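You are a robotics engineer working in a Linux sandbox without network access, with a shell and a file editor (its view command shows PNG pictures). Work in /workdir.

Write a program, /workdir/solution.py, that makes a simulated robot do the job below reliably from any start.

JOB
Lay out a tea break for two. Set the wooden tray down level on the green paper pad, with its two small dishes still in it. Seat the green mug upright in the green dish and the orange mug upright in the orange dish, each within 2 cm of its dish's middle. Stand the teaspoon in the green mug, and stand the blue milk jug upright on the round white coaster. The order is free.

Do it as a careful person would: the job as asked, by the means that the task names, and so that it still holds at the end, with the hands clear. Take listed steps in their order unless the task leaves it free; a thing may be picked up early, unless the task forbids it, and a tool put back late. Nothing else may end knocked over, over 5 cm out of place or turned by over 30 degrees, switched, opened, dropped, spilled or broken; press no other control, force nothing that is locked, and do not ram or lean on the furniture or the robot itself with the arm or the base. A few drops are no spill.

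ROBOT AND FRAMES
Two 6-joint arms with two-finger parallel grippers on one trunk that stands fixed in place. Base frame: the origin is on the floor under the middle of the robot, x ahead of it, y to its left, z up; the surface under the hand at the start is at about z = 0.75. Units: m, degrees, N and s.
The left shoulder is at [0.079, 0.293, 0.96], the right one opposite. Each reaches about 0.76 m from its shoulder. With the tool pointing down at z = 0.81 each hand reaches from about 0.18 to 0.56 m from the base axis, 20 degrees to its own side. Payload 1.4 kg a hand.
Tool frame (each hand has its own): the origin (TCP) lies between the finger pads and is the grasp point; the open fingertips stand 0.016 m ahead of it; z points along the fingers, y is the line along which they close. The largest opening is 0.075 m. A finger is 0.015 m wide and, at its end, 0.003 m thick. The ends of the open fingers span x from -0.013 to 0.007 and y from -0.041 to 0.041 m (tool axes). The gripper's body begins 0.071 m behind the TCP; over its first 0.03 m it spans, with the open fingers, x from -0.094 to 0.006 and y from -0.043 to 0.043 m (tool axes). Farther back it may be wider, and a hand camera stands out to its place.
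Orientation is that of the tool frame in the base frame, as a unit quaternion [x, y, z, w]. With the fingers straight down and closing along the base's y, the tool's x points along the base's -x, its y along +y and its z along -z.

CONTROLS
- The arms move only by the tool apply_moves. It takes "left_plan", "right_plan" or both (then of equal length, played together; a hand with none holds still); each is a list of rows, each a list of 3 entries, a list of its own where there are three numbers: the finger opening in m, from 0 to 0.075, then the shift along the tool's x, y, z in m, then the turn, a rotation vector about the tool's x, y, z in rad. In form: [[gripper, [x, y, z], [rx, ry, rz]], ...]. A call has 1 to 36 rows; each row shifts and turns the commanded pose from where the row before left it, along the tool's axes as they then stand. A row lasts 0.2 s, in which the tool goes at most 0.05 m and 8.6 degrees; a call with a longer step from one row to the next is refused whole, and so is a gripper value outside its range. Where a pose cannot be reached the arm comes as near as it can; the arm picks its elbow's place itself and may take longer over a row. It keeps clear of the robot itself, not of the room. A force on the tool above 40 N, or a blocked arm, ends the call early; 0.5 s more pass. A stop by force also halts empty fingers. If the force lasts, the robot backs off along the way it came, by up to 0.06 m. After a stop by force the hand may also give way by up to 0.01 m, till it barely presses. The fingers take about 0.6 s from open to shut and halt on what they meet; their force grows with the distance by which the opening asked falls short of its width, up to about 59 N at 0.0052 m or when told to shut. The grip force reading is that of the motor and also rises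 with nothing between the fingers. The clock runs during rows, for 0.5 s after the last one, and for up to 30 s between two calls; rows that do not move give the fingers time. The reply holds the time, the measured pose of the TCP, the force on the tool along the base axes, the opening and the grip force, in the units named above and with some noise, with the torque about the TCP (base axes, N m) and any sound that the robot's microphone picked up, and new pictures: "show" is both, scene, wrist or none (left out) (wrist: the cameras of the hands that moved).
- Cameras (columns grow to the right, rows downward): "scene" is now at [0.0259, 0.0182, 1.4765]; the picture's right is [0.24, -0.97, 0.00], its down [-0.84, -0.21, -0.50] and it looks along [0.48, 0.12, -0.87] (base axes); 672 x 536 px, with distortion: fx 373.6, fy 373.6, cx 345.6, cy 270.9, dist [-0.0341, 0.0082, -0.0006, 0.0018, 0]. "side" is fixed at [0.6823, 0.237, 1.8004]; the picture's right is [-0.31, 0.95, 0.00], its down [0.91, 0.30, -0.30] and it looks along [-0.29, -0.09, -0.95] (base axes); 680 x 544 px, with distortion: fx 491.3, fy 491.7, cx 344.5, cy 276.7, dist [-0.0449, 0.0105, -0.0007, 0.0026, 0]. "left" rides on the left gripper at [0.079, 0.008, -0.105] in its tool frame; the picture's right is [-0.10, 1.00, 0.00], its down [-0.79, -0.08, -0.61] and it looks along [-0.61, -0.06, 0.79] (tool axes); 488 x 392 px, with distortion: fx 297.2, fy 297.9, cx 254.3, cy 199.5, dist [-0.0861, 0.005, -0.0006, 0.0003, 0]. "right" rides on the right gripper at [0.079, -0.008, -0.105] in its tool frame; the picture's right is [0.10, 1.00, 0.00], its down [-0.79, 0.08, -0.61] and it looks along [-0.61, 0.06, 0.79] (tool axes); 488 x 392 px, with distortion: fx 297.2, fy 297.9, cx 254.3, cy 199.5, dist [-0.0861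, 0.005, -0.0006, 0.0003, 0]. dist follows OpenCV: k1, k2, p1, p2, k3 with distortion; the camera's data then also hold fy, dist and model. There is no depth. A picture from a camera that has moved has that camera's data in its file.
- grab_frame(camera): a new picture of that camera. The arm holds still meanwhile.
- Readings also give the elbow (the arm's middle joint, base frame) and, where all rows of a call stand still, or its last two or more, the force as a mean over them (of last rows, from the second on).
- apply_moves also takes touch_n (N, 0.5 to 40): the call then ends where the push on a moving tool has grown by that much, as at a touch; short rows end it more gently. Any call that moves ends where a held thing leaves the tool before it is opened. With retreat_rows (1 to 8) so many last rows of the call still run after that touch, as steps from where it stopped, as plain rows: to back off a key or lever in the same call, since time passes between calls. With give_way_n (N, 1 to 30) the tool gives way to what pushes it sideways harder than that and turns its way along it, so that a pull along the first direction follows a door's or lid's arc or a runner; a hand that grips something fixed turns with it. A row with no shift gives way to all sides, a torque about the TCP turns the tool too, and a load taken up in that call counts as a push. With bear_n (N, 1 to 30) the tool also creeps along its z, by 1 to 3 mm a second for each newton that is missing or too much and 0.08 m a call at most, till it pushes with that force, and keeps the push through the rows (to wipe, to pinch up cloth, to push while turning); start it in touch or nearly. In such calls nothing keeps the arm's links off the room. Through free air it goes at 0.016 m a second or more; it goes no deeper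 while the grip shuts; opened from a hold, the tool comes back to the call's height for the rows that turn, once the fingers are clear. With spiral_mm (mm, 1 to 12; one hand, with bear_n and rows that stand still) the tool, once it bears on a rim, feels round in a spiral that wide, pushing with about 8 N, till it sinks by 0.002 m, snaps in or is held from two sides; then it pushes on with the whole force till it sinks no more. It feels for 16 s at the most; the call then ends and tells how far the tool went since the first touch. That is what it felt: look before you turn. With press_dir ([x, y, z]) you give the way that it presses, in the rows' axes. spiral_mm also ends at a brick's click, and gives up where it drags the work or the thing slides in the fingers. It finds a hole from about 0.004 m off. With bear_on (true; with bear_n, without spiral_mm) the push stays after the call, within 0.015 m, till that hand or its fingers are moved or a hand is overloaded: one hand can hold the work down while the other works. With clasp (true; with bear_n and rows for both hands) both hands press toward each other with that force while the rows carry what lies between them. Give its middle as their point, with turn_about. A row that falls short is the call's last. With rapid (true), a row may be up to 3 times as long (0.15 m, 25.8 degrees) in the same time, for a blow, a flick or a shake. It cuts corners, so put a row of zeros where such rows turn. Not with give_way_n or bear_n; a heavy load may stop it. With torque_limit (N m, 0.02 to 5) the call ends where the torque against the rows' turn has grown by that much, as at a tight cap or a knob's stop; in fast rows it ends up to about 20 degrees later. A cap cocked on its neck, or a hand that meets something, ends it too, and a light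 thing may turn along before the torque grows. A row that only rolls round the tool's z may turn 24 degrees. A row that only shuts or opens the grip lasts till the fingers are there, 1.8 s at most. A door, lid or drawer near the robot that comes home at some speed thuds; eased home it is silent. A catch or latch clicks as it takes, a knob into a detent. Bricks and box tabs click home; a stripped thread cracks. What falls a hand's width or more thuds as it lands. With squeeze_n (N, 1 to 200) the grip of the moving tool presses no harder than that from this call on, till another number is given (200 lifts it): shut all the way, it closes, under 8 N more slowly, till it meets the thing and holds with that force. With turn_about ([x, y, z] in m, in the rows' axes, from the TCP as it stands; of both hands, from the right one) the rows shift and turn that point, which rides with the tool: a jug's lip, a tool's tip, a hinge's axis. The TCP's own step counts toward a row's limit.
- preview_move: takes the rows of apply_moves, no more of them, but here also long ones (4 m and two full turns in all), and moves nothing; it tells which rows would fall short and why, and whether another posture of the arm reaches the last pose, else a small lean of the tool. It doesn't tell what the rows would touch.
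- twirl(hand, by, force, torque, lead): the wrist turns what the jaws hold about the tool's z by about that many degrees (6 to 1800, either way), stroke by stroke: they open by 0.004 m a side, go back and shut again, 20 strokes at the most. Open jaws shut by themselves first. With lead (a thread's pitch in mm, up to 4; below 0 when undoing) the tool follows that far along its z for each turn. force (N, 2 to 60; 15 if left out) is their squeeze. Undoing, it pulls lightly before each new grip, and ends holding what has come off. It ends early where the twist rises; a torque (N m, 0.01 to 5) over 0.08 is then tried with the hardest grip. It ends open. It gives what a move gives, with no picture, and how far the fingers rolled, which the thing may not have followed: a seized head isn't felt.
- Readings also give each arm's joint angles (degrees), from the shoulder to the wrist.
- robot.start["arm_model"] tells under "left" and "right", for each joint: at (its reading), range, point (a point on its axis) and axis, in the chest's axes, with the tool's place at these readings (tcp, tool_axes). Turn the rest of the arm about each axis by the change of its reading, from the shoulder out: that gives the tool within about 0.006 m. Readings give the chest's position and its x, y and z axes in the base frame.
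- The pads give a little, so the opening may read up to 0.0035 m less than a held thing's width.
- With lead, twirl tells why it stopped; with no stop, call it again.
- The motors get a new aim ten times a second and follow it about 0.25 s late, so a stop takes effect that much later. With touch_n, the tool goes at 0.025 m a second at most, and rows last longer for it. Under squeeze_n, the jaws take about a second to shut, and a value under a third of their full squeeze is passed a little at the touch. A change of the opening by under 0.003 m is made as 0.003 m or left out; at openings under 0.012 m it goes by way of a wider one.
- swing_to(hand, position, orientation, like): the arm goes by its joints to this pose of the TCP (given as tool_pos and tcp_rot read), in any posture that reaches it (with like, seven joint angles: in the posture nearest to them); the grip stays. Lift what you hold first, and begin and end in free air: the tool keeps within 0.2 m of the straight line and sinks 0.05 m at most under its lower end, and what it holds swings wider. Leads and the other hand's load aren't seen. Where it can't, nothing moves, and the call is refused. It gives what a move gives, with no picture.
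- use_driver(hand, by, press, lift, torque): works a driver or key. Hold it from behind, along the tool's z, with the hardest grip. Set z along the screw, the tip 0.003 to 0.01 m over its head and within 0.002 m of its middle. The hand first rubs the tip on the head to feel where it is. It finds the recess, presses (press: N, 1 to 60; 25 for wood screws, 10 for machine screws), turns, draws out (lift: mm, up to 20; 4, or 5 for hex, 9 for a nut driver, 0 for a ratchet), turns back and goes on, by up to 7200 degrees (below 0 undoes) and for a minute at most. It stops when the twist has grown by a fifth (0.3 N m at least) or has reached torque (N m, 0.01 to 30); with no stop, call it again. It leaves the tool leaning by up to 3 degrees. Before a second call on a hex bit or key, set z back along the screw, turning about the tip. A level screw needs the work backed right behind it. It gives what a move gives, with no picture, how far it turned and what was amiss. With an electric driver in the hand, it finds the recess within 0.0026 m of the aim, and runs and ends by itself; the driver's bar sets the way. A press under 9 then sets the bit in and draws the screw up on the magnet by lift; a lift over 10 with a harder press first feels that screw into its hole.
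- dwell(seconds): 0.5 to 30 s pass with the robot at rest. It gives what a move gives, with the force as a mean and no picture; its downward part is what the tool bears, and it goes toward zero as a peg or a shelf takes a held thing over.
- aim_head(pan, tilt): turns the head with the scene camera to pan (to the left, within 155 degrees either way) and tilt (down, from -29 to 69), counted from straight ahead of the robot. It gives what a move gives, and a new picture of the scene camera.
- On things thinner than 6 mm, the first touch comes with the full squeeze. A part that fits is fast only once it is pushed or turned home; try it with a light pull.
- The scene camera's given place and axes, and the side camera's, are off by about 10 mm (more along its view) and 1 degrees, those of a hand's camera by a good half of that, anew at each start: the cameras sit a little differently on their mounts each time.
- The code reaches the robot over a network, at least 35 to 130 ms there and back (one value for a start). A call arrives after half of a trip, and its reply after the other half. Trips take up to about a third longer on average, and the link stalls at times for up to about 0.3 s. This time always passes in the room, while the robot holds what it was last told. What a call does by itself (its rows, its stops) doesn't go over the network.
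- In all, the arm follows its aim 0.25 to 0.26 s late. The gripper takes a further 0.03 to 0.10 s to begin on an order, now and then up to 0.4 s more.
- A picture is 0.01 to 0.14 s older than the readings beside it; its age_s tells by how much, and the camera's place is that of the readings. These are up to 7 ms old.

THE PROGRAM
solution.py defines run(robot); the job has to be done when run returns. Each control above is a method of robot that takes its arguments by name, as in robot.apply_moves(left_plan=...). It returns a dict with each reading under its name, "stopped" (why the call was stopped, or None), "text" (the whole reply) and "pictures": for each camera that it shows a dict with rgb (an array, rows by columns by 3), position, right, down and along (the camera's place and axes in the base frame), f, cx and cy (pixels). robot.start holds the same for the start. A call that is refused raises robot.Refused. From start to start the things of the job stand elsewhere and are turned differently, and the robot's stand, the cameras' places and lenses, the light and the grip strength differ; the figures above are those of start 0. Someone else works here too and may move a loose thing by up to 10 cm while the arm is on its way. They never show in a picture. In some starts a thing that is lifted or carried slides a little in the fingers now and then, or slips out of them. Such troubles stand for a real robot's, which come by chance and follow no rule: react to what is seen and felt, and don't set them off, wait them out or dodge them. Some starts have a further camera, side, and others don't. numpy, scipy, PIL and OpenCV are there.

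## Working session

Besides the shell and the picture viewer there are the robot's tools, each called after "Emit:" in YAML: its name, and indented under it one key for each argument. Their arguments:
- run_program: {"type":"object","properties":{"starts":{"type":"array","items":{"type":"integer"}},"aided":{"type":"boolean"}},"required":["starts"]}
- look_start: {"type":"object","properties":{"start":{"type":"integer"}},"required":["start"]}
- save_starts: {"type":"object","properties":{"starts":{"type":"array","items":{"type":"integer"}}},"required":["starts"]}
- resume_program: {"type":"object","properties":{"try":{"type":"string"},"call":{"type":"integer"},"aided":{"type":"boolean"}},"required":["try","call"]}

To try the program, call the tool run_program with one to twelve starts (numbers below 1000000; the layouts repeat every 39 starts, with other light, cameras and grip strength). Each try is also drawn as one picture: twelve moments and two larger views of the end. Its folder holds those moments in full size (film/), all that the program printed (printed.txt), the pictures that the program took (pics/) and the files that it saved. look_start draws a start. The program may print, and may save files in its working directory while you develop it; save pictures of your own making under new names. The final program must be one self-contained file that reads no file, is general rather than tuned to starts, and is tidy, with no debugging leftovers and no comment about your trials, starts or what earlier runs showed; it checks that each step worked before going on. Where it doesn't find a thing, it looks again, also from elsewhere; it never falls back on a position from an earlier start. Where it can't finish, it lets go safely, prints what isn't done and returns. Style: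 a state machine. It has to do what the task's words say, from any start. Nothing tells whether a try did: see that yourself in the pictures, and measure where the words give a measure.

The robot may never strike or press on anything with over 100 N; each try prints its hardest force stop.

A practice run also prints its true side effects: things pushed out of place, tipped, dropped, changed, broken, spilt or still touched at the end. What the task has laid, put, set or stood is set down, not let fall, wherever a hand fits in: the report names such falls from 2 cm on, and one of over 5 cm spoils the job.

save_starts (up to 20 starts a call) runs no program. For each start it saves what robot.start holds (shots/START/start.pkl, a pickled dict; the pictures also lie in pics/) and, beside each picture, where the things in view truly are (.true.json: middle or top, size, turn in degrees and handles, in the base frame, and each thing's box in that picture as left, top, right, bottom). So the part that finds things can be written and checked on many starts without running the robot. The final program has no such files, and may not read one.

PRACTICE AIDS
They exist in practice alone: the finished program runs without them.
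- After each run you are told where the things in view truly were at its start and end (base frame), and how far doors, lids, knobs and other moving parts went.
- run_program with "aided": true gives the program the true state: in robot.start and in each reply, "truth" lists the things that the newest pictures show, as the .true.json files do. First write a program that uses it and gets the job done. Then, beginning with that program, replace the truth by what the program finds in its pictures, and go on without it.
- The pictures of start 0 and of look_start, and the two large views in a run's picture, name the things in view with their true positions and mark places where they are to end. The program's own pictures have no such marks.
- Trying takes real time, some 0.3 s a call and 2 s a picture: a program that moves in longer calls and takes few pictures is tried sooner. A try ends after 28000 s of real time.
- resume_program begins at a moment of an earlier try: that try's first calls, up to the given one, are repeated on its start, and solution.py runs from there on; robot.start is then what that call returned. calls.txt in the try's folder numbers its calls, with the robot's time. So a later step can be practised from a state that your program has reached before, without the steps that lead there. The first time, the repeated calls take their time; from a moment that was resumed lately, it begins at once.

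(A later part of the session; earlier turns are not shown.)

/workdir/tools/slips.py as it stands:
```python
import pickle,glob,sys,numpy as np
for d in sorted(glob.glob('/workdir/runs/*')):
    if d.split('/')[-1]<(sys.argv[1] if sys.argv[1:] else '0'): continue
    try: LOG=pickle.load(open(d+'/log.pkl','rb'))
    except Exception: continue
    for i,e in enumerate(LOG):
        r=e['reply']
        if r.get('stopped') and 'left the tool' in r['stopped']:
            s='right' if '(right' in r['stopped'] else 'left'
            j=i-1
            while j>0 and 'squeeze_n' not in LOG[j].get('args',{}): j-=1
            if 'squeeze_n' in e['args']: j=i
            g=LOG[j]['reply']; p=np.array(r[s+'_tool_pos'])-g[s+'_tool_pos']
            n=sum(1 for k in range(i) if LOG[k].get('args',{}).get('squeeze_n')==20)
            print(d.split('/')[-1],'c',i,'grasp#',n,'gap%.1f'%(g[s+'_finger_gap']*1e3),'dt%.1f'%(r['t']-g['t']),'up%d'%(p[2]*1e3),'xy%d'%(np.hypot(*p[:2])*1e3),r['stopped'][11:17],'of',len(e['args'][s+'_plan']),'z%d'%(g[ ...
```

```bash
cd /workdir; sed -i "s/    for i,e in enumerate(LOG):/    LOG=[e if isinstance(e,dict) else dict(call=e[0],args=e[1] if isinstance(e[1],dict) else {},reply=e[-1]) for e in LOG]\n    for i,e in enumerate(LOG):/" tools/slips.py; python3 tools/slips.py 2>&1 | tail -20; cat runs/011_start15/calls.txt | sed -n 66,70p | cut -c1-200; ls runs/011_start15/film
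```

```text
Traceback (most recent call last):
  File "/workdir/tools/slips.py", line 8, in <module>
    r=e['reply']
      ~^^^^^^^^^
KeyError: 'reply'
66 109.5 s apply_moves
67 109.6 s grab_frame
68 111.4 s apply_moves
69 112.2 s apply_moves
70 113.6 s apply_moves
00_0s.png
01_19s.png
02_49s.png
03_69s.png
04_90s.png
05_116s.png
06_155s.png
07_190s.png
08_218s.png
09_258s.png
10_315s.png
11_346s.png
```

View /workdir/out/m1.png

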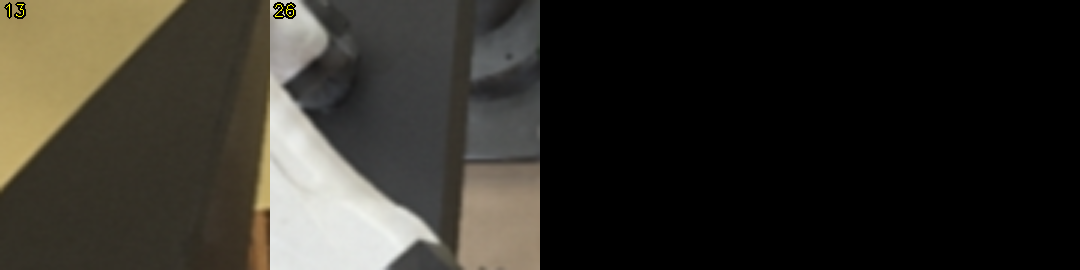

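```bash
cd /workdir && ls && ls prog tools && wc -l prog/* && cat tools/build.sh
```

```text
out
pics
prog
runs
shots
solution.py
src
start0
tools
prog:
a_geometry.py
b_things.py
c_scene.py
d_planner.py
e_arm.py
f_job.py

tools:
aims.py
build.sh
bundle.py
calib.py
calls.py
col.py
colstat.py
common.py
crops.py
dev.py
ed.py
evalfit.py
evalspoon.py
evalstem.py
fric.py
handerr.py
handshape.py
kin0.py
mont.py
notes.sh
nt.sh
show.py
slips.py
sp.py
sperr.py
sphand.py
spoonpics.py
st.py
summ.py
summ2.py
sysid.py
t.py
testfind.py
testplan.py
track.py
  176 prog/a_geometry.py
  164 prog/b_things.py
  480 prog/c_scene.py
  314 prog/d_planner.py
   91 prog/e_arm.py
  266 prog/f_job.py
 1491 total
#!/bin/bash
cd /workdir; python3 - "$@" <<'P'
import sys,glob
s='\n\n'.join(open(f).read().strip('\n')+'\n' for f in sorted(glob.glob('prog/*.py')))
if sys.argv[1:2]==['dev']: s+=open('src/devlog.py').read()
for x in sys.argv[2:]: s+='\n'+open(f'src/{x}.py').read()
open('solution.py','w').write(s); compile(s,'s','exec'); print(len(s.splitlines()),'lines')
P
```

```bash
cd /workdir && cat prog/f_job.py
```

```text
# ---------------------------------------------------------------- the job

TRIES_PER_THING, MOST_DETOURS, MOST_STOPS = 14, 3, 20
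HEAD_TILT = 55


class TeaBreak:
    """The state machine. Each state is a method that returns the next one, or None at the end.

    begin -> survey -> choose -> approach -> grasp -> lift -> carry -> set_down -> let_go -> survey ... -> finish
    A thing that is not seen leads to search, a failed check to back_off, and a stopped move to recover.
    """

    def __init__(self, robot):
        self.robot = robot
        self.scene = Scene(robot.start)
        self.planner = Planner(self.scene)
        self.arms = {side: Arm(robot, self.scene, side) for side in SIDES}
        self.pan = robot.start["head pan, tilt"][0]
        self.plan, self.seen_from_hand = None, False
        self.tries, self.stops = Counter(), 0
        self.given_up = {}   # thing: why

    # ---- helpers

    @property
    def arm(self):
        return self.arms[self.plan.side]

    def look(self, camera, wanted=()):
        return self.scene.observe(self.robot.grab_frame(camera=camera)["pictures"][camera], camera, wanted)

    def look_ahead(self, pan):
        reply = self.robot.aim_head(pan=pan, tilt=HEAD_TILT)
        self.scene.read(reply)
        return self.scene.observe(reply["pictures"]["scene"], "scene", SHAPES)

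    def travel(self, arm, target, pace=FAST, carried=None):
        arm.trim = np.zeros(6)
        arm.follow(self.planner.route(arm.side, arm.pose, target, arm.gap if carried else arm.opening, carried), pace)

    def park(self):
        for arm in self.arms.values():
            parked = tool_pose(arm.side, PARKED[arm.side])
            if distance(arm.pose, parked) > 0.04:
                self.travel(arm, parked)

    def in_place(self, name):
        if {name, SUPPORTS[name]} & self.scene.missing:
            return False
        if name == "spoon":
            return self.scene.spoon_in_mug()
        pose = self.scene.pose(name)
        x, y = (np.linalg.inv(self.scene.pose(SUPPORTS[name])) @ pose)[:2, 3]
        if name == "tray":
            return abs(x) < 0.025 and abs(y) < 0.045 and tilt_of(pose) < 4
        return np.hypot(x, y) < (0.013 if name in DISHES else 0.024) and tilt_of(pose) < 7

    def is_held(self):
        least, most = GRIPS[self.plan.name].holding
        return least < self.arm.gap < most

    def has_rolled(self):
        return self.plan.name == "spoon" and self.arm.gap < SPOON_EDGEWISE

    def grasp_pose(self):
        return self.scene.pose(self.plan.name) @ self.plan.grasp

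    def still_fits(self, planned):
        """Looks from the hand, and tells whether the thing stands as the plan assumed."""
        name, side = self.plan.name, self.plan.side
        self.seen_from_hand |= name in self.look(side, [name])
        step = step_between(planned, self.scene.pose(name))
        gone = name in self.scene.missing and not (name == "spoon" and self.seen_from_hand)
        return (not gone and np.linalg.norm(step[:3]) < 0.04 and np.degrees(abs(step[3:])).max() < 15
                and joint_room(joints_for(side, self.grasp_pose())) > -3)

    def follow_support(self, camera):
        """Looks, and keeps the goal with what the thing is to stand on. Tells whether that was still in its place."""
        support = SUPPORTS[self.plan.name]
        before = self.scene.pose(support)
        self.look(camera, [support] if self.plan.final else [])
        moved = (self.scene.pose(support) - before)[:2, 3] * self.plan.final
        self.plan.goal = shift(*moved) @ self.plan.goal
        return np.hypot(*moved) < 0.03

    def release_pose(self, height=0.0):
        return shift(z=height) @ self.plan.goal @ np.linalg.inv(self.scene.in_hand(self.plan.name))

    def line_up(self, height, tolerance):
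        """Brings the held thing to a height above its goal. Tells whether the goal stayed in its place meanwhile."""
        for _ in range(3):
            target = self.release_pose(height)
            self.arm.go(target)
            if not self.follow_support(self.plan.side):
                return False
            self.arm.make_up_for(target)
            if distance(self.arm.pose, self.release_pose(height)) < tolerance:
                break
        return True

    # ---- states

    def begin(self):
        self.look("scene", SHAPES)
        return self.survey

    def survey(self):
        """Looks the table over with the arms out of the way."""
        self.park()
        self.look_ahead(self.pan)
        return self.choose

    def choose(self):
        """Plans the move of the first thing that is not in its place."""
        for name in SUPPORTS:
            if name in self.given_up or self.in_place(name):
                continue
            self.tries[name] += 1
            if self.tries[name] > TRIES_PER_THING:
                self.given_up[name] = "it did not come to rest there"
            elif self.scene.missing & {name, SUPPORTS[name]} or set(SHAPES) - set(self.scene.known()) and self.tries[name] == 1:
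                return self.search
            else:
                self.plan = self.planner.plan(name)
                if self.plan:
                    return self.approach
                self.given_up[name] = "no hand can take it there"
        return self.finish

    def search(self):
        """Looks for missing things with the other cameras and from other places."""
        if "side" in self.robot.start["pictures"]:
            self.look("side", self.scene.missing)
        for side, lookout in LOOKOUTS:
            if self.scene.missing:
                self.travel(self.arms[side], lookout)
                self.look(side, self.scene.missing)
            if self.scene.missing:
                self.look_ahead(self.pan + (25 if side == "left" else -25))
        self.park()
        return self.choose

    def approach(self):
        """Brings the hand near in two stages and looks after each, since the thing may have been moved."""
        arm, planned = self.arm, self.scene.pose(self.plan.name)
        arm.opening, self.seen_from_hand = GRIPS[self.plan.name].opening, False
        self.travel(arm, standoff(arm.side, self.grasp_pose()))
        if not self.still_fits(planned):
            return self.back_off
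        for _ in range(3):
            near = standoff(arm.side, self.grasp_pose(), 0.035, 0.005)
            arm.go(near)
            arm.make_up_for(near)
            if not self.still_fits(planned):
                return self.back_off
            if distance(arm.pose, standoff(arm.side, self.grasp_pose(), 0.035, 0.005)) < 0.004:
                break
        return self.grasp if self.seen_from_hand else self.back_off

    def grasp(self):
        """Slides the fingers over the thing, and shuts them once they are seen to be in place."""
        plan, arm, planned = self.plan, self.arm, self.scene.pose(self.plan.name)
        for _ in range(3):
            target = self.grasp_pose()
            arm.go(target)
            if not self.still_fits(planned) or distance(arm.pose, target) > 0.015:
                return self.back_off
            if distance(arm.pose, self.grasp_pose()) < 0.003:
                break
            arm.make_up_for(target)
        if plan.name == "spoon":
            arm.go(shift(z=-0.012) @ arm.pose, GENTLE)
        arm.set_fingers(0, squeeze=20, rows=6)
        arm.set_fingers(0, rows=2)
        if not self.is_held():
            return self.back_off
        self.scene.attach(plan.name, arm.side, np.linalg.inv(plan.hold))
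        return self.lift

    def lift(self):
        plan, arm = self.plan, self.arm
        arm.load, arm.trim = (SHAPES[plan.name].weight, self.scene.centre_in_hand(plan.name)), np.zeros(6)
        raised = shift(z=GRIPS[plan.name].lift) @ arm.pose
        arm.go(raised)
        arm.settle(raised, 0.006)
        self.look(arm.side)
        return self.carry if self.is_held() else self.recover

    def carry(self):
        """Takes the thing to above its goal, and checks the grip and the goal there."""
        plan, arm = self.plan, self.arm
        if plan.final and self.has_rolled():
            plan = self.plan = self.planner.new_goal(plan, False)
        height = MUG_HEIGHT + 0.015 if plan.name == "spoon" and plan.final else GRIPS[plan.name].lift
        self.travel(arm, self.release_pose(height), SLOW if plan.name == "tray" else STEADY, plan.name)
        arm.make_up_for(self.release_pose(height))
        unmoved = all([self.follow_support(camera) for camera in ("scene", arm.side)])
        if not self.is_held():
            return self.recover
        in_reach = joint_room(joints_for(arm.side, self.release_pose())) > -4
        if not plan.final or unmoved and in_reach and not self.has_rolled() and self.line_up(height, 0.008):
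            return self.set_down
        self.plan = self.planner.new_goal(plan, plan.detours < MOST_DETOURS)
        return self.carry

    def set_down(self):
        """Lines the thing up just above its goal, then lowers it until it stands."""
        arm = self.arm
        if not self.line_up(0.012, 0.003):
            self.plan = self.planner.new_goal(self.plan, self.plan.detours < MOST_DETOURS)
            return self.carry
        for depth in (0.004, 0.011):
            arm.go(self.release_pose(-depth), GENTLE)
            if (arm.pose - self.release_pose())[2, 3] < 0.002:
                break
        return self.let_go

    def let_go(self):
        plan, arm, scene = self.plan, self.arm, self.scene
        arm.relax()
        if plan.name == "spoon" and plan.final:
            scene.lose("spoon")
        else:
            scene.put(plan.name, levelled(scene.pose(plan.name), plan.goal[2, 3]), SET_DOWN)
        arm.set_fingers(min(arm.gap + 0.02, OPEN))
        arm.go(standoff(arm.side, arm.pose, 0.07, 0.02))
        self.look(arm.side)
        return self.survey

    def back_off(self):
        """Draws the empty hand clear, to start again from a new look."""
        arm = self.arm
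        self.planner.note_failure(self.plan)
        arm.relax()
        arm.set_fingers(GRIPS[self.plan.name].opening)
        arm.go(standoff(arm.side, arm.pose, 0.04, 0.04))
        return self.survey

    def recover(self):
        """After a stop: carries on with what is still held, or looks for what has slipped out."""
        self.stops += 1
        if self.plan is None or self.stops > MOST_STOPS + 2:
            return self.survey if self.stops <= MOST_STOPS else self.finish
        if self.scene.held(self.plan.name):
            if self.is_held():
                return self.lift if self.stops <= MOST_STOPS else self.let_go
            self.scene.lose(self.plan.name)
        return self.back_off

    def finish(self):
        for name, support in SUPPORTS.items():
            if not self.in_place(name):
                lost = self.scene.missing & {name, support}
                why = "not found: " + ", ".join(sorted(lost)) if lost else self.given_up.get(name, "the arms were stopped too often")
                print(f"Not done: the {name} is not in its place at the {support} ({why}).")


def run(robot):
    job = TeaBreak(robot)
    state = job.begin
    while state:
        try:
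            state = state()
        except (Stopped, robot.Refused):
            state = job.recover
```

```bash
cd /workdir && cat prog/a_geometry.py prog/b_things.py
```

```text
"""Lays out a tea break for two.

The program has four layers: geometry, a picture of the scene that is kept up to date from the
cameras (Scene), a planner that picks grasps and paths in it (Planner), and a state machine that
moves one thing at a time and checks each step (TeaBreak).

Poses are 4 x 4 matrices, mostly in batches. Lengths are in metres, angles in degrees.
"""
from collections import Counter
from dataclasses import dataclass, replace
from itertools import accumulate

import cv2
import numpy as np
from scipy.spatial import cKDTree
from scipy.spatial.transform import Rotation

SIDES = ("left", "right")
TABLE = 0.75
OPEN = 0.075


# ---------------------------------------------------------------- geometry

def shift(x=0.0, y=0.0, z=0.0):
    offset = np.stack(np.broadcast_arrays(x, y, z), -1)
    pose = np.tile(np.eye(4), offset.shape[:-1] + (1, 1))
    pose[..., :3, 3] = offset
    return pose


def turn(axis, angle):
    i, j = {"x": (1, 2), "y": (2, 0), "z": (0, 1)}[axis]
    pose = np.tile(np.eye(4), np.shape(angle) + (1, 1))
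    pose[..., i, i] = pose[..., j, j] = np.cos(np.radians(angle))
    pose[..., j, i] = np.sin(np.radians(angle))
    pose[..., i, j] = -pose[..., j, i]
    return pose


def pointing(heading, tilt=0.0, lean=0.0):
    """A tool that points down, tilted towards a heading and leant along its closing line."""
    return turn("z", heading) @ turn("y", 180 - tilt) @ turn("x", lean)


def frame(position, axes):
    pose = shift(*position)
    pose[:3, :3] = axes
    return pose


def nudge(step):
    """The pose for a shift and a rotation vector (radians)."""
    return frame(step[:3], cv2.Rodrigues(np.array(step[3:], float))[0])


def step_between(start, end):
    local = np.linalg.inv(start) @ end
    return np.r_[local[:3, 3], Rotation.from_matrix(local[:3, :3]).as_rotvec()]


def transform(pose, points):
    return np.asarray(points) @ np.swapaxes(pose[..., :3, :3], -1, -2) + pose[..., None, :3, 3]


def distance(a, b):
    return np.linalg.norm(a[..., :3, 3] - b[..., :3, 3], axis=-1)


def tilt_of(pose):
    return np.degrees(np.arccos(np.clip(pose[..., 2, 2], -1, 1)))


def yaw_of(pose):
    return np.degrees(np.arctan2(pose[..., 1, 0], pose[..., 0, 0]))


def levelled(pose, height):
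    return shift(pose[0, 3], pose[1, 3], height) @ turn("z", yaw_of(pose))


def wrap(angle):
    return (angle + 180) % 360 - 180


def ramp(value, zero, one):
    return np.clip((value - zero) / (one - zero), 0, 1)


def grid(*axes):
    return [values.ravel() for values in np.meshgrid(*axes, indexing="ij")]


# ---------------------------------------------------------------- the arms

ARM_BASE = {"left": (0.06, 0.3, 0.96), "right": (0.06, -0.3, 0.96)}
SHOULDER, UPPER_ARM, FOREARM, WRIST = 0.02, 0.264, (-0.06, 0.0, 0.245), 0.074
FORE, CROOK = np.linalg.norm(FOREARM), np.arctan2(-FOREARM[0], FOREARM[2])
HAND = (0.044, 0.0, 0.1663)
JOINT_MIN = np.array([-140.0, -86.0, 19.0, -87.0, -87.0, -117.0])
JOINT_MAX = np.array([140.0, 116.0, 172.0, 87.0, 87.0, 117.0])


def link_poses(side, joints):
    """The pose of each of the six joints, then that of the tool."""
    offsets = (ARM_BASE[side], (SHOULDER, 0, 0), (0, 0, UPPER_ARM), FOREARM, (0, 0, WRIST), (0, 0, 0))
    poses = [np.eye(4)]
    for offset, axis, angle in zip(offsets, "zyyyxz", np.moveaxis(joints, -1, 0)):
        poses.append(poses[-1] @ shift(*offset) @ turn(axis, angle))
    return poses[1:] + [poses[-1] @ shift(*HAND)]


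def tool_pose(side, joints):
    return link_poses(side, joints)[-1]


def stretch_at(elbow):
    """The distance from shoulder to wrist."""
    return np.sqrt(UPPER_ARM ** 2 + FORE ** 2 + 2 * UPPER_ARM * FORE * np.cos(np.radians(elbow) - CROOK))


def joints_for(side, tool):
    """Joint angles for a tool pose. Out of reach the elbow is past its limit by a degree for each millimetre."""
    wrist = tool[..., :3, 3] - tool[..., :3, :3] @ np.array(HAND) - ARM_BASE[side]
    swing = np.arctan2(wrist[..., 1], wrist[..., 0])
    local = turn("z", -np.degrees(swing)) @ tool
    yaw = -np.arcsin(np.clip(local[..., 1, 2], -1, 1))
    pitch = np.arctan2(local[..., 0, 2], local[..., 2, 2]) % (2 * np.pi)
    roll = np.arctan2(local[..., 1, 0], local[..., 1, 1])
    out = np.hypot(wrist[..., 0], wrist[..., 1]) - SHOULDER - WRIST * np.sin(pitch)
    up = wrist[..., 2] - WRIST * np.cos(pitch)
    stretch = np.minimum(np.hypot(out, up), stretch_at(JOINT_MIN[2]))
    bend = np.arccos(np.clip((stretch ** 2 - UPPER_ARM ** 2 - FORE ** 2) / (2 * UPPER_ARM * FORE), -1, 1))
    shoulder = np.arctan2(out, up) - np.arctan2(FORE * np.sin(bend), UPPER_ARM + FORE * np.cos(bend))
    elbow = bend + CROOK
    beyond = np.radians(1000 * (np.hypot(out, up) - stretch))
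    return np.degrees(np.stack([swing, shoulder, elbow - beyond, pitch - shoulder - elbow, yaw, roll], -1))


def joint_room(joints):
    """Degrees left in the tightest joint, or millimetres of reach if that is less; below zero a pose cannot be reached."""
    reach = 1000 * (stretch_at(JOINT_MIN[2]) - stretch_at(np.maximum(joints[..., 2], JOINT_MIN[2])))
    return np.minimum(np.minimum(joints - JOINT_MIN, JOINT_MAX - joints).min(-1), reach)


def within_limits(joints):
    return np.clip(joints, JOINT_MIN, JOINT_MAX)


def jacobian(side, joints):
    """The step of the tool, along its own axes, for each radian of each joint."""
    *links, tool = link_poses(side, joints)
    columns = []
    for link, axis in zip(links, (2, 1, 1, 1, 0, 2)):
        local = np.linalg.inv(tool) @ link
        columns.append(np.r_[np.cross(local[:3, 3], local[:3, axis]), local[:3, axis]])
    return np.transpose(columns)


# Balls (x, y, z, radius) that cover the hand, in the tool frame, and the links, by their index.
PALM_BALLS = np.array([(x, y, -0.083, 0.013) for x in (-0.082, -0.056, -0.03, -0.005) for y in (-0.031, 0, 0.031)]
                      + [(-0.044, 0, -0.12, 0.034), (-0.044, 0, -0.166, 0.038),
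                         (0.02, 0, -0.12, 0.008), (0.052, 0, -0.118, 0.008), (0.085, 0, -0.113, 0.016)])
FINGER_BALLS = np.array([(0.003, 0.001, 0.014, 0.002), (-0.006, 0.001, 0.014, 0.002), (0.001, 0.003, -0.005, 0.004),
                         (-0.017, 0.003, -0.005, 0.004), (-0.002, 0.007, -0.028, 0.008), (-0.03, 0.007, -0.028, 0.008),
                         (-0.006, 0.012, -0.055, 0.012), (-0.045, 0.012, -0.055, 0.012),
                         (-0.006, 0.013, -0.078, 0.013), (-0.078, 0.013, -0.078, 0.013)])
LINK_BALLS = {2: np.array([(0, 0, 0, 0.05)] + [(-0.06, 0, z, 0.04) for z in (0.06, 0.12, 0.18, 0.245)]),
              3: np.array([(-0.07, 0, 0.074, 0.044), (-0.05, 0, 0.02, 0.035)])}


def finger_balls(gap):
    one = FINGER_BALLS + (0, gap / 2, 0, 0)
    return np.vstack([one, one * (1, -1, 1, 1)])


# ---------------------------------------------------------------- the things

def ring(radius, z, count=40):
    angles = np.arange(count) * 2 * np.pi / count
    return np.c_[radius * np.cos(angles), radius * np.sin(angles), np.full(count, z)]


def lathe(*profile, count=40):
    return np.vstack([ring(radius, z, count) for radius, z in profile])


def oblong(half_x, half_y, z, count=12):
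    corners = np.array([(-1, -1), (1, -1), (1, 1), (-1, 1), (-1, -1)]) * (half_x, half_y)
    flat = np.vstack([np.linspace(a, b, count, endpoint=False) for a, b in zip(corners, corners[1:])])
    return np.c_[flat, np.full(len(flat), z)]


def tube(sections):
    """Convex pieces that join each cross-section to the next."""
    return [np.vstack(pair) for pair in zip(sections, sections[1:])]


def handle_sections(x, z, reach, rise, thick, wide):
    around = np.arange(8) * np.pi / 4
    return np.array([np.c_[x + (reach + thick * np.cos(around)) * np.cos(angle), wide * np.sin(around),
                           z + (rise + thick * np.cos(around)) * np.sin(angle)]
                     for angle in np.radians(np.linspace(-105, 110, 9))])


@dataclass
class Probe:
    """Points of a thing at which a picture must show a paint."""
    paint: str
    points: np.ndarray
    beside: tuple = ()          # sets of points just off the thing, each of which must look different
    facing: np.ndarray = None   # for each point, the side from which it can be seen
    against: str = "table"      # the paint that is expected beside it


@dataclass
class Shape:
    """A kind of thing. Its origin is at its foot; a handle points along x, the spoon's stem against it."""
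    parts: list    # (paint, convex pieces), in the order in which they cover each other
    probes: list
    solids: list   # rounded blocks to keep clear of: x, half length, half width, rounding, bottom, top
    level: int     # things of a higher level stand on those of a lower one
    yaws: range    # the turns at which the probes are tried
    weight: float = 0.0
    findable: float = 0.3   # the share of it that must be in sight for it to be found anew


MUG_HEIGHT, MUG_RADIUS, MUG_FLOOR = 0.095, 0.039, 0.008
PAD_HEIGHT, COASTER_HEIGHT, TRAY_FLOOR, DISH_SEAT = 0.007, 0.005, 0.005, 0.0175
TRAY_HALF, PAD_HALF = np.array([0.085, 0.1]), np.array([0.106, 0.1405])
SPOON_TIP, SPOON_END = 0.022, -0.118
SPOON_UPRIGHT = turn("y", 90) @ shift(-SPOON_TIP, 0, -0.009)   # standing on its tip
ROUND = range(1)


def mug_shape(paint):
    grip = handle_sections(0.0448, 0.057, 0.027, 0.0285, 0.0045, 0.007)
    wall, mouth = lathe((0.034, 0.015), (0.036, 0.045), (0.038, 0.08), count=20), lathe((0.031, 0.095), (0.02, 0.095), count=12)
    return Shape([(paint, [lathe((0.0328, 0), (0.0373, 0.005), (0.0395, 0.0965))] + tube(grip)), ("mouth", [ring(0.038, 0.0965)])],
                 [Probe(paint, wall, facing=wall * (1, 1, 0)), Probe("mouth", mouth, facing=mouth * (0, 0, 1))],
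                 [(0, 0, 0, MUG_RADIUS, 0, MUG_HEIGHT), (0.055, 0.015, 0, 0.007, 0.025, 0.09)], 3, ROUND, 3.2)


def jug_shape():
    grip = handle_sections(0.04, 0.065, 0.032, 0.027, 0.004, 0.006)
    spout = [(-0.038, y, 0.1005) for y in (-0.003, 0.003)]
    body = [lathe((0.0247, 0), (0.0325, 0.02), (0.0371, 0.038), (0.0345, 0.055), (0.0297, 0.074)),
            lathe((0.0297, 0.074), (0.028, 0.085)), np.vstack([lathe((0.028, 0.085), (0.0303, 0.1005)), spout])]
    return Shape([("blue", body + tube(grip))],
                 [Probe("blue", lathe((0.019, 0.008), (0.031, 0.038), (0.024, 0.097), count=16))],
                 [(0, 0, 0, 0.037, 0, 0.062), (0, 0, 0, 0.03, 0.062, 0.1), (-0.03, 0.004, 0, 0.005, 0.085, 0.1),
                  (0.05, 0.02, 0, 0.006, 0.034, 0.096)], 3, ROUND, 3.0)


def spoon_shape():
    bowl = np.vstack([ring(1, 0.0105) * (SPOON_TIP, 0.0145, 1), ring(1, 0.002) * (0.011, 0.007, 1)])
    x, half, z = np.transpose([(SPOON_END, 0.004, 0.002), (-0.098, 0.0048, 0.008), (-0.073, 0.0035, 0.012),
                               (-0.043, 0.002, 0.013), (-0.021, 0.002, 0.0105)])
    stem = tube([np.array([(x[i], y, z[i] + dz) for y in (-half[i], half[i]) for dz in (-0.001, 0.001)]) for i in range(len(x))])
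    along = np.linspace(SPOON_END + 0.006, -0.03, 20)
    spine = np.c_[along, 0 * along, np.interp(along, x, z)]
    return Shape([("steel", [bowl] + stem)],
                 [Probe("steel", ring(0.008, 0.01, 14), [ring(radius, 0.01, 14) for radius in (-0.03, 0.03)]),
                  Probe("steel", spine, [spine + (0, y, 0) for y in (-0.013, 0.013)])],
                 [(-0.056, 0.056, 0, 0.006, 0, 0.014), (0, 0.007, 0, 0.015, 0, 0.012)], 1, range(0, 360, 2), 0.3, 0.55)


def tray_shape():
    out = np.sign(oblong(1, 1, 0)) * (abs(oblong(1, 1, 0)) == 1)
    foot, top = oblong(*TRAY_HALF, 0), oblong(*TRAY_HALF, 0.03)
    return Shape([("wood", [np.vstack([oblong(0.083, 0.099, z) for z in (0, 0.029)])]), ("shade", [oblong(0.079, 0.094, 0.029)])],
                 [Probe("wood", foot - 0.005 * out + (0, 0, 0.003), [foot + 0.008 * out], out + (0, 0, 0.2)),
                  Probe("wood", top - 0.006 * out - (0, 0, 0.002), [top + 0.007 * out], (0, 0, 0.2) - out)],
                 [(0, *TRAY_HALF, 0, 0, 0.03)], 1, range(-90, 90, 5), 4.2)


def dish_shape(paint):
    return Shape([(paint, [ring(0.045, 0.0185)])], [Probe(paint, ring(0.035, 0.015), [ring(0.054, 0.018)], against="shade")],
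                 [(0, 0, 0, 0.036, 0, 0.011), (0, 0, 0, 0.045, 0.011, 0.018)], 2, ROUND)


SHAPES = {
    "jug": jug_shape(),
    "green mug": mug_shape("green"),
    "orange mug": mug_shape("orange"),
    "green dish": dish_shape("mint"),
    "orange dish": dish_shape("peach"),
    "tray": tray_shape(),
    "pad": Shape([("paper", [oblong(*PAD_HALF + 0.001, PAD_HEIGHT)])],
                 [Probe("paper", ring(0.098, PAD_HEIGHT, 24)),
                  Probe("paper", oblong(*PAD_HALF - 0.011, PAD_HEIGHT), [oblong(*PAD_HALF + 0.011, PAD_HEIGHT)])],
                 [(0, *PAD_HALF, 0, 0, PAD_HEIGHT)], 0, range(-90, 90, 4)),
    "coaster": Shape([("white", [ring(0.047, COASTER_HEIGHT)])],
                     [Probe("white", ring(0.04, COASTER_HEIGHT), [ring(0.056, COASTER_HEIGHT)])],
                     [(0, 0, 0, 0.047, 0, COASTER_HEIGHT)], 0, ROUND),
    "spoon": spoon_shape(),
}
DISHES = {"green mug": "green dish", "orange mug": "orange dish"}
SUPPORTS = {"tray": "pad", **DISHES, "jug": "coaster", "spoon": "green mug"}   # in the order of the work
VESSELS = ("jug", *DISHES)
PLATE_HALF, PLATE_TOP = (0.15, 0.45), 0.89   # the plate on which the arms stand


def with_contents(name):
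    return (name, *DISHES.values()) if name == "tray" else (name,)


def skin_balls(name):
    """Points spread over the outside of a thing, as balls without a radius."""
    points = np.vstack([piece for _, pieces in SHAPES[name].parts for piece in pieces])
    chosen = [points[0]]
    while len(chosen) < 30:
        chosen.append(points[np.linalg.norm(points[:, None] - chosen, axis=2).min(1).argmax()])
    return np.c_[chosen, np.zeros(len(chosen))]


SKINS = {name: skin_balls(name) for name in SHAPES}


def finger_pieces(gap):
    sections = [np.array([(x, y, z) for x in (0.0054, back) for y in (0, thick)]) + (0, gap / 2 + 0.0004, 0)
                for z, back, thick in ((0.016, -0.008, 0.003), (-0.009, -0.024, 0.0067), (-0.03, -0.038, 0.0156),
                                       (-0.05, -0.052, 0.0243), (-0.071, -0.066, 0.0233))]
    return [piece * (1, side, 1) for piece in tube(sections) for side in (1, -1)]


def palm_pieces(gap):
    return [np.vstack([oblong(half_x, half_y, z) + (x, y, 0) for z in (-0.1, front)])
            for x, y, half_x, half_y, front in ((-0.029, 0, 0.041, gap / 2 + 0.03, -0.065), (-0.046, 0.005, 0.044, 0.065, -0.068))]


def arm_pieces(side, joints, gap):
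    """Convex pieces that amply cover an arm as seen from afar."""
    links = link_poses(side, joints)
    corners = np.transpose(grid(*[(-1, 1)] * 3))
    foot, upper_arm = (np.array([(0, 0, z, 0.05) for z in ends]) for ends in ((-0.05, 0), (0, UPPER_ARM)))
    groups = [(links[0], foot), (links[1], upper_arm), (links[2], LINK_BALLS[2]), (links[3], LINK_BALLS[3])]
    groups += [(links[-1], balls) for balls in (PALM_BALLS[:-3], PALM_BALLS[-3:], *np.split(finger_balls(gap), 2))]
    return [transform(pose, (balls[:, None, :3] + corners * (0.012 + 0.7 * balls[:, None, 3:])).reshape(-1, 3))
            for pose, balls in groups]
```

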